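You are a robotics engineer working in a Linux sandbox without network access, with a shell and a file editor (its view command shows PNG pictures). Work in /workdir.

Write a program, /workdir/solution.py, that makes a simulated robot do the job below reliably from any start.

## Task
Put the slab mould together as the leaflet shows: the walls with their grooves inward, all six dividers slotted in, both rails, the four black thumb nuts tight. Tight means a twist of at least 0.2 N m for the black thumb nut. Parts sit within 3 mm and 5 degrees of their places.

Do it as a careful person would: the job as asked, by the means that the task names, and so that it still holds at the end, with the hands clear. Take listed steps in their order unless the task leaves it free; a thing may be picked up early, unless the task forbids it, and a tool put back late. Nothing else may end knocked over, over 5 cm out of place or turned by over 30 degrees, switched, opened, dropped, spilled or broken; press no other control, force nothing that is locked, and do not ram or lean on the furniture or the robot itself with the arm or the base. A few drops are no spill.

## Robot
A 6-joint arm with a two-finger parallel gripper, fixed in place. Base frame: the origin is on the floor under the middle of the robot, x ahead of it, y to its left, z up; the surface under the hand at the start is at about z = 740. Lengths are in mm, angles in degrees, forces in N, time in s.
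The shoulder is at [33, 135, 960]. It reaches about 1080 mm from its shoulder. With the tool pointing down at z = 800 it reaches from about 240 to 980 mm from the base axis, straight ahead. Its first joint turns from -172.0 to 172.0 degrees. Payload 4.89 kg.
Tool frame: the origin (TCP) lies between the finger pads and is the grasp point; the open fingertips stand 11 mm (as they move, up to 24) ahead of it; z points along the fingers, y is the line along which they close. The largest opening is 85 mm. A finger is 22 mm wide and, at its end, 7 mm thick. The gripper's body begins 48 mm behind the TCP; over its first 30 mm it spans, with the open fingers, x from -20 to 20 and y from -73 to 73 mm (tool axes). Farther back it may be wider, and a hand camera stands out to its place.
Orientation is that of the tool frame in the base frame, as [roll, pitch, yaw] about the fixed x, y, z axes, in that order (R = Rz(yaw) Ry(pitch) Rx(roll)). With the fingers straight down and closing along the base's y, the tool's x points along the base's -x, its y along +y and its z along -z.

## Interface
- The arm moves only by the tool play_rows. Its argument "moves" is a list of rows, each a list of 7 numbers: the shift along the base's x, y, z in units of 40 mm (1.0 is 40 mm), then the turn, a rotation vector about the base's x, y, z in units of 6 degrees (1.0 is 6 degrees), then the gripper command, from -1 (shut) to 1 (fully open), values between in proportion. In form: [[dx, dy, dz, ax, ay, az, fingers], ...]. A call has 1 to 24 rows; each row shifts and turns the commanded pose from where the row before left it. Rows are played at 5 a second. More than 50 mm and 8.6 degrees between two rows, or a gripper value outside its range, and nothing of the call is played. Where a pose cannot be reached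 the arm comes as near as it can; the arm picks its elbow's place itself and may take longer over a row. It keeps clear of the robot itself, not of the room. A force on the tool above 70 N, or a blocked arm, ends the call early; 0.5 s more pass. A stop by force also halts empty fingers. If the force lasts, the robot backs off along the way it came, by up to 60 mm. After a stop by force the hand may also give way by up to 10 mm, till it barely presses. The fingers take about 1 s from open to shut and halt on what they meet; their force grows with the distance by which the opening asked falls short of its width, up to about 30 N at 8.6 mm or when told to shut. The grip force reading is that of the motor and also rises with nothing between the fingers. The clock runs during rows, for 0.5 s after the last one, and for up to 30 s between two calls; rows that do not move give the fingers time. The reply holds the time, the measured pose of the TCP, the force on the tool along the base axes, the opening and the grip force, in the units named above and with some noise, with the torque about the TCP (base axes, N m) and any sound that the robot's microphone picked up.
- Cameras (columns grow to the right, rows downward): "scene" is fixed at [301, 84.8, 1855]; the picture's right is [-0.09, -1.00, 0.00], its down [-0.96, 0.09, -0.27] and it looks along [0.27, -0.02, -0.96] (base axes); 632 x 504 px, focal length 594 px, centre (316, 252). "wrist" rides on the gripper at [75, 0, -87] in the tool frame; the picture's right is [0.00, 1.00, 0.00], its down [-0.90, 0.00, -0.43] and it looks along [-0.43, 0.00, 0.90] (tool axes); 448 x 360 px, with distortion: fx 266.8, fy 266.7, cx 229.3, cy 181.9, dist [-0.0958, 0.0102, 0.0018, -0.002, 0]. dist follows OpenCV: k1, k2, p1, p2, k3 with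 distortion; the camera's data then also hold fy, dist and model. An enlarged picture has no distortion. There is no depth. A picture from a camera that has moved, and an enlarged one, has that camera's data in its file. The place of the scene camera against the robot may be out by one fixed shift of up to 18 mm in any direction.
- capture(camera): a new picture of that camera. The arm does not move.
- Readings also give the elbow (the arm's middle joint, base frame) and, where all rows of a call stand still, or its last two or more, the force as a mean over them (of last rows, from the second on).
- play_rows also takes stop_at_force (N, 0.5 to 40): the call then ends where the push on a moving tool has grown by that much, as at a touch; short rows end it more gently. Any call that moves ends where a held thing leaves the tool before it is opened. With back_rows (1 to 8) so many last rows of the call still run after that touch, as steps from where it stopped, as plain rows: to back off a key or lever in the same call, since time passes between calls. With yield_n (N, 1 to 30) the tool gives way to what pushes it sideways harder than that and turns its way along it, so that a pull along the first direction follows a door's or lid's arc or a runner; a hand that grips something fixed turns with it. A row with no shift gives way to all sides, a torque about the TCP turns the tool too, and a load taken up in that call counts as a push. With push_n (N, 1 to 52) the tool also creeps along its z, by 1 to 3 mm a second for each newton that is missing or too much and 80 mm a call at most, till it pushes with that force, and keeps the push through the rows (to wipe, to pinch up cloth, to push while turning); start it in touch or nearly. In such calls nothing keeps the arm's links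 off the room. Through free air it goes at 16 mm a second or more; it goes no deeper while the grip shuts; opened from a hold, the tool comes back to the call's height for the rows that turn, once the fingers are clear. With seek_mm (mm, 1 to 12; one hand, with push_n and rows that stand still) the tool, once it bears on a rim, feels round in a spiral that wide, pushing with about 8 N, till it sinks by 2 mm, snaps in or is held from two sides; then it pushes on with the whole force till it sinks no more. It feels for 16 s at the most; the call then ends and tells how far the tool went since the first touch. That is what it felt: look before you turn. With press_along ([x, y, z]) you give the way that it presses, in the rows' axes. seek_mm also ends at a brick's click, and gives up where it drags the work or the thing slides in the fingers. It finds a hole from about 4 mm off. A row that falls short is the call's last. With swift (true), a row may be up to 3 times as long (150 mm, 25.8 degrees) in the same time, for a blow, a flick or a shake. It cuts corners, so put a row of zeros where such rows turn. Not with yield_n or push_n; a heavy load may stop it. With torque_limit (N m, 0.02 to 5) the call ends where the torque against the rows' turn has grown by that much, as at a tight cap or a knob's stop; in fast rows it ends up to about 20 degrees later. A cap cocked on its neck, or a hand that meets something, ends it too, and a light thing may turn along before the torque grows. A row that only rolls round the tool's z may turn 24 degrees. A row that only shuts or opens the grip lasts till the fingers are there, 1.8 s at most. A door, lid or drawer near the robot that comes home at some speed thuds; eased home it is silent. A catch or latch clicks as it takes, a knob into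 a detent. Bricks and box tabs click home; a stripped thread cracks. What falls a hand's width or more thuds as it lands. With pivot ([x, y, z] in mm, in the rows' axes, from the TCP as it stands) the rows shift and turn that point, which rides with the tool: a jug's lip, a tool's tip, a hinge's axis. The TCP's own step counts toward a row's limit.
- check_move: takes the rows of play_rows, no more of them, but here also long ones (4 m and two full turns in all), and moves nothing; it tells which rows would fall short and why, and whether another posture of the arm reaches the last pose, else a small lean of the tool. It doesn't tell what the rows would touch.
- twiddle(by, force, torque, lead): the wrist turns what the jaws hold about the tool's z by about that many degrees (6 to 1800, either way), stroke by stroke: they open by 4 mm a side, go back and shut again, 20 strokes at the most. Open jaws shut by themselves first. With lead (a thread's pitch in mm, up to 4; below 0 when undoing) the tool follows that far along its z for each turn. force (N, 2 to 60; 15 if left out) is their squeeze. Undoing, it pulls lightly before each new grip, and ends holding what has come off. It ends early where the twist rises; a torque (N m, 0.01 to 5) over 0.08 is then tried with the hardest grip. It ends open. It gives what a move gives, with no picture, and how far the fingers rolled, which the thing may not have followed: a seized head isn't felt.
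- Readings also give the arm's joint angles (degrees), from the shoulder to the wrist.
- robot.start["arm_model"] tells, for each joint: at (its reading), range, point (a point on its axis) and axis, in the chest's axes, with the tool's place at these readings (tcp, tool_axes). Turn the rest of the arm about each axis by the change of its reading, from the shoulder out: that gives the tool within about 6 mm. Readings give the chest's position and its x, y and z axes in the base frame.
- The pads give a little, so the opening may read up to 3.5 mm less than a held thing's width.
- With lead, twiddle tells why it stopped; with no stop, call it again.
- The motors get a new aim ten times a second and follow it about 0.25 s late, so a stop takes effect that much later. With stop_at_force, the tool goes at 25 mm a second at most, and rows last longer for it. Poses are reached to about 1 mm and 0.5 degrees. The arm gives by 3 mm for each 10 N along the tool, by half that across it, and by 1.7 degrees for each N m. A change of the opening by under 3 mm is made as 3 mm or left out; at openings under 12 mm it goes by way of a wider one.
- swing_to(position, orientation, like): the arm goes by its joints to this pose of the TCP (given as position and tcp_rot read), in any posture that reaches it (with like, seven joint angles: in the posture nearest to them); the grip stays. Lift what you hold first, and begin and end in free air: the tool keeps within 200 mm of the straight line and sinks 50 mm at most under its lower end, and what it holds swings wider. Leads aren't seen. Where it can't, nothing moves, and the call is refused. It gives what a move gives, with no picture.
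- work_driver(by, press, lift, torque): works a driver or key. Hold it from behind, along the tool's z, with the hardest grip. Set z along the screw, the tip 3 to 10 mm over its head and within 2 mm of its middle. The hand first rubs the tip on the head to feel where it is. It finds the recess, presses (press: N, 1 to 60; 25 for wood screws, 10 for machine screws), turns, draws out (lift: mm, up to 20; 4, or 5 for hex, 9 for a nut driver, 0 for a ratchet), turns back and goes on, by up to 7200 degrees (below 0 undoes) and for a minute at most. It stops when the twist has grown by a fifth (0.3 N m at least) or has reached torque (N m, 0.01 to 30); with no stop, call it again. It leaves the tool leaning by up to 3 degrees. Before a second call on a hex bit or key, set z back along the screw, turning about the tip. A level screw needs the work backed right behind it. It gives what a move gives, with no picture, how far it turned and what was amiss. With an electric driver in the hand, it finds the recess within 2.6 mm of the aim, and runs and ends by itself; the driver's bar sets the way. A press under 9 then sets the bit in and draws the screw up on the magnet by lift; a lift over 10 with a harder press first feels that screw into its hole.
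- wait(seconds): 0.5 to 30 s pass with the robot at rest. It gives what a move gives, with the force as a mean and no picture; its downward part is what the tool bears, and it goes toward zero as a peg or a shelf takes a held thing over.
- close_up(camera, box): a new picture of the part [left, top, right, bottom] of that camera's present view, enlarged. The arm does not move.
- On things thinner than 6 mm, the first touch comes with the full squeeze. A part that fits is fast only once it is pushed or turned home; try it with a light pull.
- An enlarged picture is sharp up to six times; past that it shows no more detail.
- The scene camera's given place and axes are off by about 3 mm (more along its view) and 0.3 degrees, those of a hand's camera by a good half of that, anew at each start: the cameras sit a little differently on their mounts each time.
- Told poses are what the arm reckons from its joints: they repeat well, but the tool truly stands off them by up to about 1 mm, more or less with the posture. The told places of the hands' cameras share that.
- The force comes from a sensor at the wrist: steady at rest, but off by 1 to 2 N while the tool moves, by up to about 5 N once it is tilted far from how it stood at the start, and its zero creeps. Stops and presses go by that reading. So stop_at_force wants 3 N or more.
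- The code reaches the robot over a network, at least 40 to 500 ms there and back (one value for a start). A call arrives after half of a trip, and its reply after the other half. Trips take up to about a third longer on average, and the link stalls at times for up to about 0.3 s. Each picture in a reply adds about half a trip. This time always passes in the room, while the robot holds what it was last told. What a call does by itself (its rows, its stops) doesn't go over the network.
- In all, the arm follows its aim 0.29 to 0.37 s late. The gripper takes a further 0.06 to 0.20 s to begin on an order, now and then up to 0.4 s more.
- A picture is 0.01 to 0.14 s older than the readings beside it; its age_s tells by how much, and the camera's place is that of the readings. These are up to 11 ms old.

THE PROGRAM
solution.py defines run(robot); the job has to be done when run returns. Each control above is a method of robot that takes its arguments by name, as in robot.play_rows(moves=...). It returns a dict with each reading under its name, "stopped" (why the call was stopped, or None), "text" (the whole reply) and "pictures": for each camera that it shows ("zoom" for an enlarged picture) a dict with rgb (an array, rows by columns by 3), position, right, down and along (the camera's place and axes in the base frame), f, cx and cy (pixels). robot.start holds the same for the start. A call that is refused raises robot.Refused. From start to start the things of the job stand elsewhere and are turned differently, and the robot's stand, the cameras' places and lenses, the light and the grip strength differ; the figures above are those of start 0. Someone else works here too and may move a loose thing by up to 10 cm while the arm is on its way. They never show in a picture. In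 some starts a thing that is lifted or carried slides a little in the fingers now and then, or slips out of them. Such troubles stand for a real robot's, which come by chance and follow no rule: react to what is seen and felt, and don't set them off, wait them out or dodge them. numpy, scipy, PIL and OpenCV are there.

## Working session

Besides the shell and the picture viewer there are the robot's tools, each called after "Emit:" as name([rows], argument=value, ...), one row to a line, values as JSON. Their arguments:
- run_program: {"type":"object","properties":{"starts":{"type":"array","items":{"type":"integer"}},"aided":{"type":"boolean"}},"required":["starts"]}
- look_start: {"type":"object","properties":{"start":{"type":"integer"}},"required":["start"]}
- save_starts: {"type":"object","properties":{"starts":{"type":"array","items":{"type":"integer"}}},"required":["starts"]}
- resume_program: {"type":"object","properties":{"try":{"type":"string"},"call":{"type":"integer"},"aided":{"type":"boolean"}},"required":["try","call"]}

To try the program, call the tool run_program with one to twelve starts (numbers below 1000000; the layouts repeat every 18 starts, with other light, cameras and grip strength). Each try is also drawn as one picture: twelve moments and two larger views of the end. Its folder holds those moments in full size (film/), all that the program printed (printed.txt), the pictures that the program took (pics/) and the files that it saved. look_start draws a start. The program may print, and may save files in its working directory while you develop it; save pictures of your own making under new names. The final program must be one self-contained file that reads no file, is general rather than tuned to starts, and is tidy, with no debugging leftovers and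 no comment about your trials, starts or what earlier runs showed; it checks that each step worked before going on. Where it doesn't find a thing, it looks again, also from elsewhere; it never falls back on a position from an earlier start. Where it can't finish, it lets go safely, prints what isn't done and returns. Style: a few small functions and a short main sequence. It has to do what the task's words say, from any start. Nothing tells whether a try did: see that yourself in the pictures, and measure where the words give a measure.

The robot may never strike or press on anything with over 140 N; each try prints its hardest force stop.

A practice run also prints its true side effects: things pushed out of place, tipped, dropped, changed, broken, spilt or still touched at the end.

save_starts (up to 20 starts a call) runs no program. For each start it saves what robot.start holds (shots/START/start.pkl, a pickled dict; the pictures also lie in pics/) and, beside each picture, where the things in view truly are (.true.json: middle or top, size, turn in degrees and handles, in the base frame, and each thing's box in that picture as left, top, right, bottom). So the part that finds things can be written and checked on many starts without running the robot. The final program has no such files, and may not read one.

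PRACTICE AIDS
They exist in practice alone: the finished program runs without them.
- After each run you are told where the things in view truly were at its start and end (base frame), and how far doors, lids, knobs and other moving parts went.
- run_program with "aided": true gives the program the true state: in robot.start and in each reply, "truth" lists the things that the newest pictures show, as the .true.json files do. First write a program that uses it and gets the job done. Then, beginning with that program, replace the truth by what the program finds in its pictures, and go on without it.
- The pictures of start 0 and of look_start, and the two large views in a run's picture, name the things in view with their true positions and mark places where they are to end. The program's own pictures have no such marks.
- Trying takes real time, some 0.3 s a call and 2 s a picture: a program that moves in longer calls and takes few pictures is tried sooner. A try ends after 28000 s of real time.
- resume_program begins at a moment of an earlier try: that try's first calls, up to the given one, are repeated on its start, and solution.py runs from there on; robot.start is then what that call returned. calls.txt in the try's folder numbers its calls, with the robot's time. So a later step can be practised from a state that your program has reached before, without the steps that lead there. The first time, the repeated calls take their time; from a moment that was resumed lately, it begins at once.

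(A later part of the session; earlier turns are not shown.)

```bash
cd /workdir && cat src/d_survey.py src/d_tumbled.py src/e_plan.py
```

```text
# ---------------------------------------------------------------- finding things on the bench

def chart(shape, views, frame, count):
    """A square map of how much each spot looks like that part, at its top and lower down. Steep views count most.

    frame takes the map's pixels (column, row, 1) to places on the bench.
    """
    spots = np.dstack(np.meshgrid(range(count), range(count))) @ frame[:2, :2].T + frame[:2, 2]
    floor = likeness(shape, np.zeros(3)) - (2.0 if shape in DIVIDERS else 0.6)
    total, weights = 1e-6 * floor, 1e-6
    for view in views:
        rgb = cv2.GaussianBlur(view.rgb, (0, 0), np.clip(shape.size[1] / 18, 0.3, 1.4))
        like = np.maximum(likeness(shape, tones(rgb) - view.grey), floor).astype(np.float32)
        fade = cv2.distanceTransform(np.pad(np.ones(view.size[::-1] - 2, np.uint8), 1), cv2.DIST_C, 3).clip(0, 20)
        lens = np.array([[view.f, 0, view.centre[0]], [0, view.f, view.centre[1]], [0, 0, 1]])
        layers = []
        for z in (shape.rest, shape.rest - 0.8 * shape.size[2]):
            H = lens @ inv(view.pose)[:3] @ np.insert(frame, 2, [0, 0, z], 0)
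            layers.append(cv2.warpPerspective(np.dstack([like, fade]), H, (count, count),
                                              flags=cv2.INTER_LINEAR | cv2.WARP_INVERSE_MAP))
        column = np.minimum(*layers)
        like, fade = np.moveaxis(0.6 * layers[0] + 0.4 * column if shape in DIVIDERS else column, -1, 0)
        weight = fade / (1 + ((spots - view.pose[:2, 3]) ** 2).sum(-1) / 200 ** 2) ** 3
        total, weights = total + weight * like, weights + weight
    return (total / weights).astype(np.float32)


def contrast(shape, image, mm):
    """By how much the part's footprint, laid along the rows at each pixel, stands out from what is around it."""
    length, width = (int(v / mm) // 2 * 2 + 1 for v in shape.size[:2] * (0.7 if shape is NUT else 1.0))
    strip, gap = int(np.clip(width // 2, 2, 4)), 3.0 if shape is NUT else 1.5

    def mean(size, dx=0.0, dy=0.0):
        return np.roll(cv2.blur(image, size), (-round(dy), -round(dx)), (0, 1))

    front, back = (mean((length, strip), dy=s * ((width + strip) / 2 + gap)) for s in (-1, 1))
    ends = np.maximum(*(mean((strip, width), dx=s * ((length + strip) / 2 + gap)) for s in (-1, 1)))
    sides = front if shape in (LEAFLET, SEAM) else np.maximum(front, back)
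    return mean((length, width)) - (np.maximum(sides, ends) if shape is NUT else 0.75 * sides + 0.25 * ends)


def candidates(shape, views, near, radius, turn=90.0):
    """Poses within radius and turn of `near` at which that part may lie, as (merit, pose), the likeliest first."""
    mm = float(np.clip(shape.size[1] / 5, 1.3, 2.5 if shape is NUT else 5.0))
    count = int(2 * (radius + shape.size[0] / 2 + 20) / mm)
    half, near = (count - 1) / 2, level(near, shape.rest)
    image = chart(shape, views, near[np.ix_((0, 1, 3), (0, 1, 3))] @ [[mm, 0, -mm * half], [0, mm, -mm * half], [0, 0, 1]], count)
    if shape is LEAFLET:
        image = cv2.morphologyEx(image, cv2.MORPH_CLOSE, np.ones((21, 21)))
    found, kept = [], []
    for yaw in [0.0] if shape is NUT else np.arange(-turn, turn, np.degrees(4 * mm / shape.size[0])):
        turned = cv2.warpAffine(image, cv2.getRotationMatrix2D((half, half), yaw, 1.0), (count, count),
                                borderMode=cv2.BORDER_REPLICATE)
        merit = contrast(shape, turned, mm)
        for row, column in np.argwhere((merit > 0.25) & (merit >= cv2.dilate(merit, np.ones((15, 15))))):
            if np.hypot(row - half, column - half) * mm < radius:
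                found.append((merit[row, column], yaw, (column - half) * mm, (row - half) * mm))
    for merit, yaw, x, y in sorted(found, reverse=True)[:1000]:
        T = near @ pose(yaw=yaw) @ pose(x, y)
        if len(kept) < 16 and not any(covers(shape, K, T) for _, K in kept):
            kept.append((merit, T))
    return kept


def covers(shape, T, other):
    """Whether the middle of the other pose lies on the part at T."""
    return (abs(apply(inv(T), other[:3, 3])[:2]) < shape.size[:2] / 2 + 10).all()


def confirm(pieces, T, views):
    """Fits a candidate to its edges in the two views that show it best. Gives its pose and the share of edge found."""
    shape = pieces[0][0]
    points = apply(T, shape.edges[::10, :3])

    def flaws(view):
        return norm((view.pose - T)[:2, 3]) + 1000 * (1 - view.inside(view.project(points), 6).mean())

    sigma = (5, 5, 0.05, 0.02, 0.02, 0.01 if shape is NUT else 3)
    fits = [find(pieces, T, [view], [], 5.0, sigma) for view in sorted(views, key=flaws)[:2]]
    return max(fits, key=lambda one: one[1])[0], np.mean([share for _, share in fits])


# ---------------------------------------------------------------- finding a part that lies any way up

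# The range of tones in which each colour shows, and that of a nut's brass collar.
TONES = {WOOD: ((-1.3, 0.22, 0.03), (1, 0.9, 0.2)), LONG_DIVIDER.colour: ((-2, -1, -0.15), (1, -0.22, 0.15)),
         RAIL.colour: ((-1.3, 0.45, -0.08), (0.1, 1.2, 0.055)), NUT.colour: ((-4, -0.25, -0.15), (-0.6, 0.25, 0.04)),
         CROSS_DIVIDER.colour: ((0.2, -0.14, -0.06), (2, 0.14, 0.016))}
BRASS = (-1.3, 0.75, 0.15), (1, 3, 1)


def skin_of(shape):
    """Rows of (point, normal times weight) over a part's faces, along their rims, and over its collar if it has one."""
    if shape is NUT:
        out, up = ring(0, 0, 1, -1)[::2, :3], np.tile([0, 0, 1.0], (12, 1))
        faces = [(r * out + z * up, 2 * r * s * up) for r, z, s in ((6, 0, 1), (10, 0, 1), (10.5, -11, -1))]
        faces += [(12 * out + z * up, 35 * out) for z in (-3, -8)]
        rims = [(12.5 * out + z * up, 3 * n) for z, s in ((0, 1), (-11, -1)) for n in (out, s * up)]
        return [np.vstack([np.hstack(rows) for rows in kind]) for kind in (faces, rims, [(5.5 * out - 16 * up, -30 * up)])]
    counts, axes = np.ceil(shape.size / (12, 9, 9)).astype(int), np.vstack([np.eye(3), -np.eye(3)])

    def spread(side, normal):
        cells = np.where(side, 1, counts)
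        points = ((np.array(list(np.ndindex(*cells))) + 0.5) / cells - 0.5 + side / 2 - (0, 0, 0.5)) * shape.size
        return np.hstack([points, np.tile(normal * (shape.size / cells)[side == 0].prod(), (len(points), 1))])

    return [np.vstack([spread(normal, normal) for normal in axes]),
            np.vstack([spread(normal + side, normal) for normal in axes for side in axes if not normal[0] and not normal @ side])]


def covered(view, things, grow):
    """Which pixels show any of the things, which are (boxes, pose)."""
    mask = np.zeros(view.rgb.shape[:2], np.uint8)
    for boxes, T in things:
        for corners in (apply(T, grid_over(box + [[-grow], [grow]])) for box in boxes):
            if apply(inv(view.pose), corners)[:, 2].min() > 20:
                cv2.fillConvexPoly(mask, cv2.convexHull(view.project(corners).astype(np.int32)), 1)
    return mask > 0


def evidence(shape, view, room, alike, others):
    """Maps, from -1 to 1, of where a view shows the part's colour, an edge and brass. Known things count for little."""
    t = (tones(cv2.GaussianBlur(view.rgb, (0, 0), 0.7)) - view.grey).astype(np.float32)
    own, brass = (np.clip((np.minimum(t - low, high - t) / (0.12, 0.1, 0.015)).min(-1), -1, 1).astype(np.float32)
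                  for low, high in (TONES[shape.colour], BRASS))
    edge = np.minimum(cv2.morphologyEx(t, cv2.MORPH_GRADIENT, np.ones((3, 3)))[..., :2].max(-1) / 0.35, 1)
    known, same = covered(view, alike + others, 1.5), covered(view, alike, 2.5) | ~covered(view, [(WORK_BOXES, room)], 0)
    own[known] = np.maximum(own[known], -0.4)
    own[same], brass[same] = np.minimum(own[same], -0.05), 0
    maps = np.stack([own, np.where(known, 0.4 * edge, edge) - 0.2, brass])
    maps[:, view.horizon:] = 0
    return maps


def merits(shape, poses, shots):
    """For each pose, how much of the part (mm2) would lie on evidence for it, summed over the shots (view, evidence)."""
    total, skin = 0.0, skin_of(shape)
    for view, maps in shots:
        M = (inv(view.pose) @ poses).astype(np.float32)
        eyes = -(M[:, None, :3, 3] @ M[:, :3, :3])[:, 0]
        for kind, (rows, image) in enumerate(zip(skin, maps)):
            p = M[:, :3, :3] @ rows[:, :3].T.astype(np.float32) + M[:, :3, 3:]
            seen = cv2.remap(image, *(p[:, k] / p[:, 2] * float(view.f) + float(view.centre[k]) for k in (0, 1)), cv2.INTER_LINEAR)
            facing = np.maximum(eyes @ rows[:, 3:].T - (rows[:, :3] * rows[:, 3:]).sum(1), 0) / norm(eyes, axis=1)[:, None]
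            if kind == 1:
                facing = np.minimum(10 * facing, 3 * norm(rows[:, 3:], axis=1))
            elif shape is CROSS_DIVIDER:  # its steep faces are no lighter than the bench
                seen = np.maximum(seen, seen * np.clip(poses[:, 2, :3] @ unit(rows[:, 3:]).T, 0.15, 1) ** 2)
            total = total + (seen * facing).sum(1)
    lowest = (poses[:, 2, :3] @ skin[-1][:, :3].T).min(1) + poses[:, 2, 3]
    return total - np.maximum(TABLE - 1 - lowest, 0) * shape.size[0] * len(shots)


def anneal(shape, poses, shots, spread):
    """Breeds ever closer variants of the best of these poses. Gives the best one and its merit."""
    rng, middle = np.random.default_rng(0), pose(z=-shape.size[2] / 2)
    scales = np.r_[1.5, 1, 1, np.degrees(2 / np.array([shape.size[1:].max(), shape.size[0], shape.size[0]]))]
    for size in np.geomspace(spread, spread / 20, 22):
        merit = merits(shape, poses, shots)
        best = poses[np.argsort(-merit)[:40]]
        steps = 2 * size * scales * rng.normal(size=(500, 6)) * rng.random((500, 6)) ** 2
        poses = np.concatenate([best, rng.choice(best, 500) @ middle @ twist(steps) @ inv(middle)])
    return best[0], merit.max()


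def guess(shape, shots, near, radius):
    """The likeliest pose of the part within about that radius."""
    rng, (x, y, _) = np.random.default_rng(0), near
    spots = rng.uniform((x - radius, y - radius, TABLE + 2), (x + radius, y + radius, TABLE + 90), (int(radius * 1.5), 1000, 3))
    votes = sum(cv2.remap(cv2.dilate(maps[0], None), view.project(spots).astype(np.float32), None, cv2.INTER_LINEAR)
                for view, maps in shots)
    seeds, found = spots.reshape(-1, 3)[np.argsort(-votes.ravel())], []
    for count in (60, 600, 3000):
        turns = Rotation.from_euler('xyz', rng.uniform(-1, 1, (3000, 3)) * (180, 25, 180), degrees=True).as_rotvec(degrees=True)
        poses = twist(np.hstack([rng.choice(seeds[:count], 3000), turns])) @ pose(z=shape.size[2] / 2)
        found.append(anneal(shape, poses, shots, 5 if shape is NUT else 14))
    return max(found, key=lambda one: one[1])[0]


def slotted(shape, T, views):
    """How plainly a divider's slots show where they would be with it at T."""
    steps = []
    for view in views:
        uv = view.project(apply(T, shape.hollows + np.array([[(0, 0, 0)], [(-7, 0, 0)], [(7, 0, 0)]])))
        slot, left, right = tones(view.sample(uv))[:, view.inside(uv, 2).all(0)]
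        steps.append(np.minimum(norm(slot - left, axis=1), norm(slot - right, axis=1)))
    return np.concatenate(steps).sum()


def right_way_up(shape, T, views):
    """A box fits its outline turned over, too. A divider's slots tell which is its top."""
    ways = (T,) if shape is NUT else (T, T @ pose(z=-shape.size[2], roll=180))
    return max(ways, key=lambda way: slotted(shape, way, views) if shape in DIVIDERS else way[2, 2])


# ---------------------------------------------------------------- grips and room for the hand

CARRY = 905.0  # height of the TCP on its way: what it holds then clears the studs
LEAN = 42      # how far the hand can lean with its fingertips on the bench


def above(T):
    return raised(T, max(CARRY - T[2, 3], 0.0))


@cache
def hand_points(opening):
    return np.vstack([grid_over(box, 4 if box[1, 2] > 0 else 12) for box in hand_boxes(opening)])


def clearance(points, obstacles):
    """The least distance from the points to any of the obstacles, which are (boxes, pose)."""
    least = np.inf
    for boxes, T in obstacles:
        p = apply(inv(T), points)
        least = min(least, norm(np.maximum(np.maximum(boxes[:, None, 0] - p, p - boxes[:, None, 1]), 0), axis=-1).min())
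    return least


class Grip(NamedTuple):
    """A way to take a part: the tool's pose in the part's frame before the jaws close and after, and the width held."""
    cost: float
    before: np.ndarray
    after: np.ndarray
    width: float
    handy: bool = False

    @property
    def opening(self):
        return self.width + (10.0 if self.width > 40 else 16.0)


def tool_on(width, depth, side, along, pitch, roll):
    """The tool's pose over the middle of a face of that width, with the fingertips reaching that deep."""
    deep = depth - 11 * abs(np.sin(np.radians(pitch))) - width / 2 * abs(np.sin(np.radians(roll)))
    return pose(yaw=side) @ pose(along, 0, -deep / 2, 0, pitch, roll) @ downward(0, 0, tip_of(width) - deep / 2, 0)


def grips_of(shape):
    """The ways to grip an upright part. With a handy one it can be seated without a new grip."""
    (best, depth), width = shape.hold, shape.size[1]
    if shape is NUT:
        ways = itertools.product(range(0, 360, 15), [0], range(-36, 37, 6), [0])
    elif shape in WALLS:
        alongs = best + np.arange(-100, 101, 20)
        ways = itertools.product((0, 180), alongs[abs(alongs) < 0.3 * shape.size[0]], range(-36, 37, 6), range(-12, 13, 4))
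    else:
        ways = itertools.product((0, 180), [best], range(-24, 25, 4), (-3, 0, 3))
    for side, along, pitch, roll in ways:
        handy = abs(pitch) <= (0 if shape is NUT else 12 if shape in WALLS else 24) and abs(along - best) <= 20
        yield Grip(abs(along - best) / 15 + abs(pitch) / 5 + abs(roll) / 3, tool_on(width, depth, side, along, pitch, roll),
                   tool_on(width, depth, side, along, pitch, 0), width, handy)


def grabs_of(shape, T):
    """The ways to get hold of a box at T by any pair of its long faces."""
    alongs = np.arange(-4, 5) * shape.size[0] / 10
    for quarter in range(4):
        width, height = np.roll(shape.size[1:], quarter)
        face = pose(z=-shape.size[2] / 2, roll=90 * quarter) @ pose(z=height / 2)
        depths, rolls = ([min(height, 5)], [0]) if quarter % 2 else ({shape.hold[1], min(shape.hold[1], 11)}, range(-24, 25, 12))
        ways = itertools.product(depths, (0, 180), alongs, range(-24, 25, 12), rolls) if (T @ face)[2, 2] > 0.2 else ()
        for depth, side, along, pitch, roll in ways:
            before, after = (face @ tool_on(width, depth, side, along, pitch, turn) for turn in (roll, 0))
            cost = (180 - tilt_of(T @ before)) / 10 + abs(along) / 20 + (abs(pitch) + abs(roll) - depth) / 6
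            yield Grip(cost + 4 * (quarter > 0 and along != 0) + 5 * (quarter == 2), before, after, width)


def pinches_of(T):
    """The ways to get hold of a nut at T by its rim, the hand leaning as far toward the nut's top as there is room for."""
    head = apply(T, (0, 0, -5.5))
    for yaw, lean, (aside, deep) in itertools.product(range(0, 360, 10), range(-LEAN, LEAN + 1, 14), ((0, 7), (0, 4), (4, 4), (8, 3))):
        tool = pose(*head, yaw, lean) @ downward(-aside * np.sign(lean), 0, tip_of(NUT.size[1]) - deep, 0)
        grip = inv(T) @ tool
        if abs(grip[2, 1]) < 0.15:
            yield Grip((180 - tilt_of(grip)) / 3 + (aside - deep) / 4 + 10 * abs(grip[2, 1]), grip, grip, NUT.size[1])


def lie_for(shape, grip):
    """How nearly upright the hand can put down a part that it holds so: the part's turn against the level."""
    axis = grip[1, :3] if shape is NUT else np.array([1, 0, 0])
    angles = [90] if shape in WALLS + DIVIDERS and abs(grip[1, 2]) > 0.7 else range(0, 181, 2)
    lies = [twist(np.r_[0, 0, 0, sign * angle * axis]) for angle in angles for sign in (1, -1)]
    return max(lies, key=lambda lie: min(tilt_of(lie @ inv(grip)), 179 - LEAN))


def ways_round(shape, seat):
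    """The poses in which a part is right in that seat."""
    turns = [0] if shape in WALLS else range(0, 360, 30 if shape is NUT else 180)
    return [seat @ pose(yaw=turn) for turn in turns]


def seat_between(seat, mates):
    """The seat, moved into line with the nearest cut of each of two parts that are in place."""
    ends = []
    for shape, place in mates:
        y = shape.size[1] / 2 - shape.deep if shape.deep else 0
        cuts = apply(inv(seat) @ place, [(x, y, 0) for x, _ in shape.cuts])
        ends.append(cuts[abs(cuts[:, 1]).argmin(), :2])
    if len(ends) < 2:
        return seat
    a, b = sorted(ends, key=lambda end: end[0])
    return seat @ pose(*(a + b) / 2, 0, bearing_of(b - a))


def way_round(start, end):
    """The corners to go by from start to end, in the mould's frame, so as not to pass over its cells."""
    corners = np.array([(150, 125), (-150, 125), (-150, -125), (150, -125)])

    def length(vias):
        path = np.vstack([np.linspace(a, b, 30) for a, b in zip([start, *vias], [*vias, end])])
        return norm(np.diff(path, axis=0), axis=1).sum() + 100 * (abs(path) < (114, 90)).all(1).sum()

    return min((vias for count in range(3) for vias in itertools.permutations(corners, count)), key=length)
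```

```bash
cd /workdir && cat src/f_bench.py src/g_hand.py src/h_job.py
```

```text
# ---------------------------------------------------------------- what is where

class Bench:
    """Keeps track of the things on the bench, and takes the hand among them."""

    def __init__(self, robot):
        self.arm = Arm(robot)
        self.room = self.board = self.base = self.plane = None
        self.loose, self.placed, self.lost, self.stands = [], [], [], []
        self.held, self.astray, self.sweeps = None, False, 0

    def parts(self):
        return self.loose + [(shape, self.base @ place) for shape, place in self.placed]

    def obstacles(self):
        return ([(BASE_BOXES, self.base), (BOARD_BOXES, self.board), (ROOM_BOXES, self.room)] + self.stands +
                [(shape.hull, T) for shape, T in self.parts()])

    def lane(self, T):
        """T, drawn in until a long part can be turned there without meeting the leaflet or the side wall."""
        forward = max(0.0, (30.0 if self.held is NUT else 135.0) + apply(inv(self.board), T[:3, 3])[1])
        inward = max(0.0, 175.0 - apply(inv(self.room), T[:3, 3])[0])
        return pose(*(inward * self.room[:3, 0] - forward * self.board[:3, 1])) @ T

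    def travel(self, goal):
        arm = self.arm
        start, end = self.lane(above(arm.pose)), self.lane(goal)
        arm.move(above(arm.pose), start, *arm.between(start, end), goal, rest=3)

    def admits(self, *tools):
        """Whether the arm reaches these poses with its wrist clear of everything."""
        return all(map(self.arm.reaches, tools)) and clearance(np.vstack([self.arm.wrist(T) for T in tools]), self.obstacles()) > 48

    def room_for(self, tool, opening, *more):
        """How much room there is round the hand just short of that pose."""
        obstacles = [(TABLE_BOXES, pose(z=TABLE)), *self.obstacles(), *more]
        return clearance(apply(tool @ pose(z=-2.5), hand_points(opening)), obstacles)

    def spots(self, shape):
        """Poses on the bench where a part could stand by itself, the roomiest and nearest first."""
        half, taken, found = shape.size[0] / 2, self.obstacles() + [(FRONT_BOXES, self.board)], []
        footprint = grid_over([(-half, -20, 5), (half, 20, 5)], 25)
        for x, y, turn in itertools.product(range(-400, 401, 50), range(-480, -150, 40), (90, 0)):
            spot = apply(self.board, (x, y, 0))
            T = pose(*spot, bearing_of(spot - self.arm.foot) + turn)
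            room = min(clearance(apply(T, footprint), taken), 70)
            cost = norm(spot - self.arm.pose[:3, 3]) / 20 + abs(norm((spot - self.arm.foot)[:2]) - 500) / 20 - room - turn / 10
            found += [(cost, T), (cost, T @ pose(yaw=180))] if room > 15 else []
        return [T for _, T in sorted(found, key=lambda one: one[0])]

    def find_leaflet(self):
        """Looks out over the bench for the leaflet, which tells how the bench runs and where its back is."""
        arm, views = self.arm, []
        arm.move(raised(arm.pose, 1080 - arm.pose[2, 3]), rest=0)
        for bearings in ((-45, -15, 15), (0, -30, -60)):
            for bearing in bearings:
                goal = pose(*arm.foot[:2], 0, bearing) @ pose(430, 0, 1080, 0, -28) @ downward(0, 0, 0, 180)
                arm.move(*arm.between(arm.pose, goal), rest=3)
                views.append(arm.glance())
            arm.grey[:] = grey_of(views)
            for merit, T in candidates(LEAFLET, views, pose(*(arm.foot + (700, -200, 0)), -100), 500, 70):
                if merit > 0.6 and apply(inv(T), arm.foot)[1] < -450:
                    self.board = T @ pose(0, -LEAFLET.size[1] / 2)
                    self.room = self.board @ pose(-490, 190)
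                    return
        raise Stuck('the leaflet does not show')

    def hover(self, spot):
        """Takes the hand as nearly above that pose as its reach and the room allow; says whether it could."""
        back = bearing_of(apply(self.board, (50, -470, 0)) - spot[:3, 3])
        for lean, turn in itertools.product(range(0, 51, 5), (0, 25, -25)):
            T = pose(*spot[:2, 3], TABLE, back, lean) @ downward(0, 0, 280, yaw_of(spot) + turn - back)
            if self.arm.reaches(T) and np.allclose(self.lane(T), T):
                self.travel(T)
                return True
        return False

    def circle(self, T, radius):
        """Takes the hand to four places round T, looking inward; yields at each."""
        places = [level(T, TABLE) @ pose(yaw=turn) @ pose(radius) for turn in (0, 90, 180, 270)]
        places.sort(key=lambda place: wrap(yaw_of(place) - bearing_of(self.arm.foot - T[:3, 3])))
        return filter(self.hover, places)

    def sweep(self):
        """Wide pictures of the whole workplace, out along its back and home along its front; each time from new places."""
        shift, self.sweeps = (0, 40, -30)[self.sweeps % 3], self.sweeps + 1
        xs = np.arange(-460, 500, 135) + shift
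        stops = [pose(x, -80 + shift) for x in xs] + [pose(x, -370 - shift, 0, 180) for x in xs[::-1]]
        return [self.arm.glance() for stop in stops if self.hover(self.board @ stop)]

    def find_side_wall(self, views):
        for merit, T in candidates(SEAM, views, self.board @ pose(-580, -200, 0, -90), 120, 8):
            if merit > 1.5:
                seam = T @ pose(0, -2, 0, 90)
                self.room = seam @ pose(0, apply(inv(seam), self.board[:3, 3])[1] + 190)
                return

    def find_base(self, views):
        """Finds the base by its floor, or by a long wall once that is covered."""
        near = self.board @ pose(0, -280) if self.base is None else self.base
        guesses = [T for _, T in candidates(BASE, views, near, 400)[:4]]
        if len(self.placed) > 1:
            guesses += [T @ pose(0, y, -45) for _, T in candidates(RIM, views, near, 300)[:3] for y in (-91, 91)]
        for T in guesses:
            T = min((T, T @ pose(yaw=180)), key=lambda way: abs(wrap(yaw_of(way) - yaw_of(near))))
            T, share = confirm(alone(BASE) + self.placed, T, views)
            if share > 0.55:
                self.base = level(T, FLOOR)
                return True
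        return False

    def find_parts(self, views):
        """Lists the parts as they are laid out, and the stands that they lie on."""
        for shape, seats, *_ in STEPS:
            wanted = len(seats)
            for _, T in candidates(shape, views, self.board @ pose(0, -200), 660):
                if wanted and not any(covers(kind, K, T) for kind, K in self.loose + [(BASE, self.base)]):
                    T, share = confirm(alone(shape), T, views)
                    if share > (0.7 if shape is NUT else 0.6):
                        self.loose.append((shape, T))
                        wanted -= 1
            if wanted: print('  MISSING', wanted, shape.name)  # dbg
        self.stands = [(STAND_BOXES[shape], level(T, TABLE)) for shape, T in self.loose if shape in STAND_BOXES]

    def calibrate(self):
        """Finds how the hand camera truly sits, from views of the base that have to agree."""
        arm, corners, shots, pairs = self.arm, grid_over(BASE.hull[0])[1::2], [], []
        for turn, aside in ((-130, 0), (-70, -60), (0, 60), (0, -60), (70, 60), (130, 0)):
            yaw = bearing_of(arm.foot - self.base[:3, 3]) + turn
            self.travel(downward(*self.base[:2, 3], 985, yaw) @ pose(65, aside))
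            read = arm.pose
            views = arm.look(alone(BASE), self.base, arm.fingers(), margin=20)
            pairs.append((read, views[0].told))
            T, share = find(alone(BASE), self.base, views, arm.fingers(), 8.0, (9, 9, 9, 1, 1, 3))
            if share > 0.6:
                shots.append((views[0].told, apply(inv(views[0].pose) @ T, corners)))

        def misses(v):
            rows = [v[:6] / [3, 3, 3, 0.3, 0.3, 0.3] * 0.1, v[8:9] * 10]
            for told, seen in shots:
                p = apply(inv(told @ twist(v[:6])) @ self.base @ twist(v[6:]), corners)
                rows.append(((p[:, :2] / p[:, 2:] - seen[:, :2] / seen[:, 2:]) * seen[:, 2:]).ravel())
            return np.concatenate(rows)

        while len(shots) >= 4:
            v = least_squares(misses, np.zeros(12), loss='soft_l1', f_scale=0.3).x
            worst = abs(misses(v)[7:]).reshape(len(shots), -1).max(1)
            print('fix', v.round(2), worst.round(2))  # dbg
            if worst.max() < 0.8:
                arm.fix[:] = twist(v[:6])
                self.base = self.plane = self.base @ twist(v[6:])
                arm.agree(pairs)
                return True
            del shots[worst.argmax()]
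        return False

    def survey(self):
        self.find_leaflet()
        for _ in range(3):
            views = self.sweep()
            self.find_side_wall(views)
            if self.find_base(views) and self.calibrate():
                return self.find_parts(views)
        raise Stuck('the base does not show')

    def hunt(self, shape, near):
        """Finds a lost part, however it lies: first round about where it was last, then all over the bench."""
        arm, turn = self.arm, pose(yaw=yaw_of(self.board) - yaw_of(near))
        others = [(kind.hull, T) for kind, T in self.parts() if kind.colour != shape.colour]
        for attempt in range(4):
            alike = [(kind.hull, T) for kind, T in self.parts() if kind.colour == shape.colour]
            alike += [(BOARD_BOXES, self.board), (ROOM_BOXES[3:], self.room)]
            alike += [stand for stand in self.stands if shape is RAIL and stand[0] is not STAND_BOXES[RAIL]]
            alike += [(CELL_BOXES, self.base)] * (shape is NUT and attempt < 2)  # shade in there is as black as a nut

            def shots(views):
                return [(view, evidence(shape, view, self.room, alike, others)) for view in views]

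            if attempt % 2:
                wide, middle, radius = self.sweep(), self.board @ pose(0, -200), 600
            else:
                wide, middle, radius = [arm.glance() for _ in self.circle(level(near, TABLE) @ turn, 30)], near, 180
            for _ in range(2):
                T = guess(shape, shots(wide), middle[:3, 3], radius)
                looks = [arm.look(alone(shape), T, arm.fingers(), margin=25) for _ in self.circle(T, 100)]
                T, merit = anneal(shape, T[None], shots(sum(looks, [])), 6)
                print('  hunt', attempt, apply(T, (0, 0, -shape.size[2] / 2)).round(1), round(tilt_of(T)), round(merit / max(len(looks), 1) / shape.size[:2].prod(), 2), [len(k) for k in looks])  # dbg
                if merit > 0.6 * len(looks) * shape.size[:2].prod():
                    return right_way_up(shape, T, sum(looks, []))
                alike.append((shape.hull, T))
        raise Stuck('a %s is nowhere to be seen' % shape.name)

    def sight_mould(self, blockers, kinds=(), everything=False):
        """Finds the base from where the hand stands, by its own edges and those of the given kinds of parts."""
        pieces = alone(BASE) + [part for part in self.placed if part[0] in kinds]
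        views = self.arm.look(alone(BASE) + self.placed if everything else pieces, self.base, blockers)
        blockers = blockers + [(s.boxes, self.base @ place) for s, place in self.placed if s not in kinds]
        T = self.plane @ level(inv(self.plane) @ self.base, 0)
        T, share = find(pieces, T, views, blockers, 4.0, (2, 2, 0.3 if everything else 0.04, 0.01, 0.01, 1))
        print('  mould', untwist(inv(self.base) @ T).round(2), round(share, 2), len(views))  # dbg
        self.astray = share < 0.55
        if self.astray:
            raise Trouble('the mould is not where it was')
        self.base = T
        return views

    def inspect(self):
        """Measures just where the parts sit that others are slotted into."""
        arm, home = self.arm, bearing_of(self.arm.foot - self.base[:3, 3])
        yaw = min((yaw_of(self.base) + k for k in (-90, 90)), key=lambda a: abs(wrap(a - home)))
        self.travel(downward(*self.base[:2, 3], 995, yaw) @ pose(25))
        views = self.sight_mould(arm.fingers(), everything=True)
        for k, (shape, place) in enumerate(self.placed):
            blockers = arm.fingers() + [(s.boxes, self.base @ p) for s, p in self.placed if p is not place]
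            T, share = find(alone(shape), self.base @ place, views, blockers, 1.5, (0.5, 0.5, 0.02, 0.02, 0.01, 0.3))
            print('  seen', shape.name, (inv(self.base) @ T)[:3, 3].round(2), yaw_of(inv(self.base) @ T).round(2), round(share, 2))  # dbg
            if share > 0.55:
                self.placed[k] = shape, inv(self.base) @ T


# ---------------------------------------------------------------- taking parts up and putting them down

class Handler(Bench):
    """held is the kind of part in the fingers. gripped is its pose in the tool's frame as taken, grip as last seen."""

    grip = gripped = None

    def holding(self):
        return self.held is not None and self.arm.state['grip_width'] > 2.0

    def choose(self, shape, T, grips, goals=()):
        """The handiest of those grips on the part at T that has room. A handy one has to reach one of the goals."""
        arm, best = self.arm, Grip(np.inf, None, None, 0)
        for grip in sorted(grips, key=lambda one: one.cost):
            if grip.cost >= best.cost:
                break
            tool = T @ grip.before
            if self.admits(tool, above(tool)):
                room = self.room_for(tool, grip.opening)
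                handy = grip.handy and any(arm.reaches(goal @ grip.after) for goal in goals)
                cost = grip.cost + 5 * bool(goals and not handy) + max(0, 6 - room) + abs(arm.joints(tool)[1]) / 1000
                if cost + 20 * (room < 1.5) < best.cost:
                    best = grip._replace(cost=cost + 20 * (room < 1.5), handy=handy)
                    note = round(room, 1), round(cost, 1), grip.width, handy, round(180 - tilt_of(tool)), grip.before[:3, 3].round()  # dbg
        if best.before is None:
            raise Trouble('there is no way to grip the %s' % shape.name)
        print('  grip', *note)  # dbg
        return best

    def sight_loose(self, shape, T):
        """Finds an upright part closely from where the hand stands, and for a wall which side its grooves are on."""
        arm, sigma = self.arm, (5, 5, 0.05, 0.1, 0.1, 0.01) if shape is NUT else (5, 5, 0.4, 0.1, 0.1, 3)
        blockers = arm.fingers() + [(kind.boxes, K) for kind, K in self.parts()]
        views = arm.look(alone(shape), T, blockers, margin=20)
        found, share = find(alone(shape), T, views, blockers, 8.0, sigma)
        if shape in WALLS and share > 0.5:
            print('  sides', [round(float(filled(shape, found @ pose(yaw=turn), views)), 2) for turn in (0, 180)])  # dbg
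            found = min((found, found @ pose(yaw=180)), key=lambda way: filled(shape, way, views))
            found, share = find(alone(shape), found, views, blockers, 2.0, sigma)
        print('  loose', untwist(inv(T) @ found).round(2), [round(float(share), 2)], len(views))  # dbg
        if share < 0.7:
            raise Trouble('the %s is not as it was' % shape.name)
        return found

    def sight_held(self):
        """Finds how the part sits in the fingers; says whether it has slid since the last look."""
        arm, shape, blockers = self.arm, self.held, self.arm.fingers()
        views = arm.look(alone(shape), arm.pose @ self.gripped, blockers, margin=25)
        T, share = find_slid(shape, arm.pose @ self.gripped, arm.pose[:3, 3], views, blockers)
        print('  held', untwist(inv(arm.pose @ self.gripped) @ T).round(2), round(share, 2), arm.state['grip_width'], arm.state['clock'])  # dbg
        if share < 0.5 or not self.holding():
            arm.grip(0.0)
            raise Trouble('the %s does not show in the fingers' % shape.name)
        change, self.grip = untwist(inv(arm.pose @ self.grip) @ T), inv(arm.pose) @ T
        return (abs(change[::2]) > (0.6, 3.5, 0.8)).any()

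    def take(self, shape, T, grip, beyond=0.0):
        """Closes the fingers on the lost part at T; they go that far beyond the grip unless they meet what it lies on."""
        arm, tool = self.arm, T @ grip.before
        arm.opening, start = grip.opening, tool @ pose(z=-50)
        if norm(untwist(inv(arm.pose) @ above(start)) / (100, 100, 100, 15, 15, 15)) > 1:
            self.travel(above(start))
        arm.move(above(start), start)
        if not arm.feel(tool @ pose(z=-4), step=4.0):
            raise Trouble('the fingers met something')
        if not arm.move(tool @ pose(z=beyond), step=1.0, stop_at_force=4):
            arm.move(arm.pose @ pose(z=-2.2))
        arm.locate()
        off = untwist(inv(tool) @ arm.pose)
        self.grip = self.gripped = inv(grip.after @ twist(off * [1, 0, 1, 0, 1, 0]))
        width = arm.grip(0.0)
        print('  closed', arm.state['grip_width'], arm.state['force'], arm.state['grasp_force'], off.round(2))  # dbg
        if abs(width - grip.width) > 2.5:
            arm.grip(grip.opening)
            raise Trouble('the fingers missed the %s' % shape.name)
        self.held = self.lost.pop()[0]

    def pick(self, shape, seat):
        """Lifts the nearest loose part of that kind; says whether it can be seated as it is held."""
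        arm, goals, grips = self.arm, ways_round(shape, self.base @ seat), list(grips_of(shape))
        found = sorted((norm((T - self.base)[:2, 3]), k) for k, (kind, T) in enumerate(self.loose) if kind is shape)
        self.lost.append(self.loose.pop(found[0][1]) if found else (shape, self.base))
        if not found:
            raise Trouble('a %s is missing' % shape.name)
        T = self.lost[-1][1]
        grip = self.choose(shape, T, grips, goals)
        arm.opening = grip.opening
        self.travel(above(T @ grip.before))
        T = self.sight_loose(shape, T)
        grip = self.choose(shape, T, grips, goals)
        self.take(shape, T, grip)
        arm.move(raised(arm.pose, 30), step=10.0, rest=0)
        return grip.handy

    def release(self):
        arm, self.held = self.arm, None
        arm.grip(arm.state['grip_width'] + 12)
        arm.move(arm.pose @ pose(z=-38), step=12.0, rest=0)

    def set_down(self):
        """Puts the held part on a clear spot of the bench, as nearly upright as the hand can."""
        arm, shape, height = self.arm, self.held, self.held.size[2]
        lie = lie_for(shape, self.grip) @ pose(z=height / 2)
        lie, upright = raised(lie, -apply(lie, grid_over(shape.hull[0]))[:, 2].min()), tilt_of(lie) < 1
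        for tool in (spot @ lie @ inv(self.grip) for spot in self.spots(shape)):
            if self.admits(tool, above(tool)) and self.room_for(raised(tool, 20), 60) > 8:
                break
        else:
            raise Stuck('there is no room to put the %s down' % shape.name)
        self.travel(above(tool))
        arm.move(raised(tool, 35))
        if not self.holding():
            raise Trouble('the %s has left the fingers' % shape.name)
        arm.feel(raised(tool, -15), step=2.0, force=4)
        sunk = TABLE + height - shape.hold[1] - arm.lowest
        print('  down', round(tilt_of(lie)), round(sunk, 1), (arm.pose - tool)[:3, 3].round(1), tool[:3, 3].round())  # dbg
        if not upright or sunk > 8:
            arm.move(raised(arm.pose, 1.5))
        if upright and sunk > 8:  # it is deep in the hand: let it down between the fingers
            arm.grip(max(13.0, shape.size[1] + 5))
            arm.move(raised(arm.pose, sunk - 1.5), step=5.0)
            arm.grip(0.0)
        (self.loose if upright else self.lost).append((shape, level(arm.pose @ self.grip, TABLE + height)))
        self.release()

    def topple(self):
        """A part held by its top and bottom falls over between the fingers as they open, pointing a little upward."""
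        arm, shape, height = self.arm, self.held, self.held.size[2]
        swing, gap = {LONG_WALL: (120, 22), END_WALL: (115, 22)}.get(shape, (103, 12))
        x, y, _ = apply(inv(self.board), arm.foot)
        spot = apply(self.board, (x, max(y + 335, -430), 180 - 242 * np.cos(np.radians(swing))))
        place = pose(*spot, arm.joints(downward(*spot, 0))[0])
        down, up = max(((place @ downward(0, 0, 0, side), place @ pose(pitch=swing) @ downward(0, 0, 0, side)) for side in (90, -90)),
                       key=lambda both: (both[1] @ self.grip)[2, 2])
        self.travel(down)
        arm.move(*arm.between(arm.pose, up))
        arm.grip(height + gap)
        width = arm.grip(0.0)
        print('  toppled', width)  # dbg
        if width < height - 5:
            self.grip = min((self.grip @ pose(z=-height, roll=roll) @ pose(z=height) for roll in (90, -90)), key=lambda T: T[2, 2])
            self.grip[1, 3] = 0
        arm.move(*arm.between(arm.pose, down))

    def retrieve(self, wary):
        """Finds the part that was lost last. Unless it stands upright, or if wary, puts it where it is easier to take."""
        arm, (shape, near) = self.arm, self.lost[-1]
        T = self.hunt(shape, near)
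        rest = min((TABLE + shape.size[2], shape.rest, FLOOR + shape.size[2]), key=lambda z: abs(z - T[2, 3]))
        if not wary and tilt_of(T) < (15 if shape is NUT else 3 if shape in DIVIDERS else 9) and abs(rest - T[2, 3]) < 4:
            self.loose.append((self.lost.pop()[0], level(T, rest)))
            return
        self.lost[-1] = shape, T
        self.take(shape, T, self.choose(shape, T, pinches_of(T) if shape is NUT else grabs_of(shape, T)), beyond=4.0)
        if not arm.feel(raised(arm.pose, 50), step=5.0, force=18):
            self.lost.append((shape, T))
            self.release()
            raise Trouble('the %s is caught' % shape.name)
        arm.move(raised(above(arm.pose), 45), rest=0)
        if shape in WALLS + DIVIDERS and abs(self.grip[1, 2]) > 0.7 and abs(inv(self.grip)[0, 3]) < 10:
            self.topple()
        self.set_down()

    def free_hand(self):
        """After a trouble: puts down what the hand still holds, or notes where it lost it, and draws the hand back."""
        arm = self.arm
        if self.holding():
            self.set_down()
        elif self.held:
            self.lost.append((self.held, arm.pose))
            self.held = None
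        if arm.pose[2, 3] < CARRY - 30:
            arm.move(arm.pose @ pose(z=-30), step=12.0, rest=0)
        arm.move(above(arm.pose), rest=0)


# ---------------------------------------------------------------- putting the mould together

class Job(Handler):
    def aim(self, seat, slide):
        """Holds the part just over its seat. Gives the tool's pose for the seated part."""
        arm, tool = self.arm, self.base @ seat @ inv(self.grip)
        if self.held is NUT:
            for corner in way_round(apply(inv(self.base), arm.pose[:3, 3])[:2], seat[:2, 3]):
                self.travel(above(pose(*self.base[:3, :2] @ (corner - seat[:2, 3])) @ tool))
            self.travel(above(tool))
            self.sight_held()
        else:
            inward = -unit(self.base[:3, :2] @ seat[:2, 3])
            self.travel(above(pose(*(35 * inward - 30 * tool[:3, 0])) @ tool))
            self.sight_held()
            arm.move(above(pose(*(25 * inward + 25 * tool[:3, 0])) @ tool), rest=3)
        self.sight_mould(arm.fingers() + [(self.held.boxes, arm.pose @ self.grip)], WALLS + (LONG_DIVIDER, RAIL))
        for _ in range(4):
            tool = self.base @ seat @ inv(self.grip)
            arm.move(raised(tool, max(slide + 25, arm.pose[2, 3] - tool[2, 3])), rest=0)
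            arm.feel(raised(tool, slide + 7), step=5.0)
            arm.settle(raised(tool, slide + 7))
            if not self.sight_held():
                return tool
        raise Trouble('the %s keeps sliding in the fingers' % self.held.name)

    def lower(self, tool, slide):
        """Slides the held part down toward that pose of the tool; says whether it has entered its seat."""
        arm = self.arm
        if not arm.feel(raised(arm.pose, -14), step=1.0, force=6):
            print('  rim', (arm.pose - tool)[:3, 3].round(2) - (0, 0, slide), arm.state['force'], arm.state['torque'])  # dbg
            arm.play(arm.still(5), push_n=8, seek_mm=2)
            print('  seek', (arm.pose - tool)[:3, 3].round(2) - (0, 0, slide), arm.state['force'], arm.state['stopped'])  # dbg
        if arm.pose[2, 3] - tool[2, 3] > slide - 3:
            return False
        for force in (4,) if self.held is NUT else (8, 12):
            if arm.pose[2, 3] - tool[2, 3] > 3:
                arm.feel(raised(arm.pose, tool[2, 3] - 1 - arm.pose[2, 3]), force=force)
                print('  lower', not arm.state['stopped'], untwist(arm.pose @ inv(tool))[3:].round(2), (arm.pose - tool)[:3, 3].round(2), arm.state['force'], arm.state['torque'])  # dbg
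        return True

    def screw(self, seat):
        """Turns the nut under the hand down until it is tight; says whether it is."""
        arm, self.held = self.arm, None
        start = self.base @ seat @ pose(z=5.5) @ inv(self.gripped)
        for _ in range(8):
            arm.read(arm.ask('twiddle', by=1800, lead=1.0, torque=0.35))
            print('  twiddle', untwist(inv(start) @ arm.pose).round(1), arm.state['stopped'], arm.state['fingers rolled'], arm.state['strokes'])  # dbg
            arm.opening, tight = NUT.size[1] + 12, 'torque asked for' in (arm.state['stopped'] or '')
            if tight:
                break
            arm.move(*arm.between(arm.pose, start))
        arm.move(raised(arm.pose, 30), step=12.0, rest=0)
        return tight

    def press_home(self, seat):
        """Presses on the middle of a part with shut fingers; says whether its top is as low as the seat's."""
        arm, top = self.arm, (self.base @ seat)[:3, 3]
        arm.opening = 0.0
        over = downward(*top + (0, 0, tip_of(0)), yaw_of(arm.pose))
        arm.move(raised(over, max(arm.lowest - top[2], 12)), rest=4)
        for force in (6, 15):
            touched = not arm.feel(raised(arm.pose, top[2] - 9 - arm.lowest), step=2.5, force=force)
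            down = touched and abs(arm.lowest - top[2]) < 2.0
            print('  press', touched, round(arm.lowest - top[2], 1))  # dbg
            arm.move(raised(arm.pose, 15), rest=0)
            if down:
                return True
        return False

    def fit_part(self, shape, seat, mate, slide):
        """Takes a part of that kind and puts it into the seat."""
        arm = self.arm
        if not self.pick(shape, seat):
            raise Trouble('the %s needs a better grip' % shape.name)
        seat = seat_between(seat, [part for part in self.placed if part[0] is mate])
        seat = min(ways_round(shape, seat), key=lambda way: abs(arm.joints(self.base @ way @ inv(self.grip))[1]))
        if not any(self.lower(self.aim(seat, slide), slide) for _ in range(2)):
            raise Trouble('the %s does not go in' % shape.name)
        self.lost.append((shape, self.base @ seat))
        if shape is not NUT:
            self.release()
        elif not self.screw(seat):
            raise Trouble('the nut does not get tight')
        if not self.press_home(seat):
            raise Trouble('the %s is not down in its seat' % shape.name)
        self.placed.append((self.lost.pop()[0], seat))

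    def complete(self, shape, seat, mate, slide):
        """Fills one seat, and sets right whatever goes wrong on the way."""
        for attempt in range(30):
            try:
                self.free_hand()
                if self.astray and not self.find_base(self.sweep()):
                    raise Trouble('the mould does not show')
                if self.lost:
                    self.retrieve(wary=attempt % 6 > 2)
                    continue
                if self.astray or mate and self.placed[-1][0] is mate:
                    self.inspect()
                return self.fit_part(shape, seat, mate, slide)
            except Trouble as trouble:
                print('%s: %s' % (shape.name, trouble))
        raise Stuck('the %s will not go into its place' % shape.name)

    def let_go(self):
        """Ends with nothing in the hand, and the hand well clear."""
        for action in (self.free_hand, self.free_hand, lambda: self.arm.move(raised(above(self.arm.pose), 80))):
            with suppress(Trouble, Stuck):
                action()


def run(robot):
    job = Job(robot)
    steps = [(shape, seat, mate, slide) for shape, seats, mate, slide in STEPS for seat in seats]
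    try:
        job.survey()
        for step in steps:
            print('step', step[0].name, job.arm.state['clock'])  # dbg
            job.complete(*step)
        print('The mould is together and its nuts are tight.')
    except (Trouble, Stuck) as reason:
        print('Stopped: %s. Not in place: %s.' % (reason, ', '.join(step[0].name for step in steps[len(job.placed):])))
    job.let_go()
```

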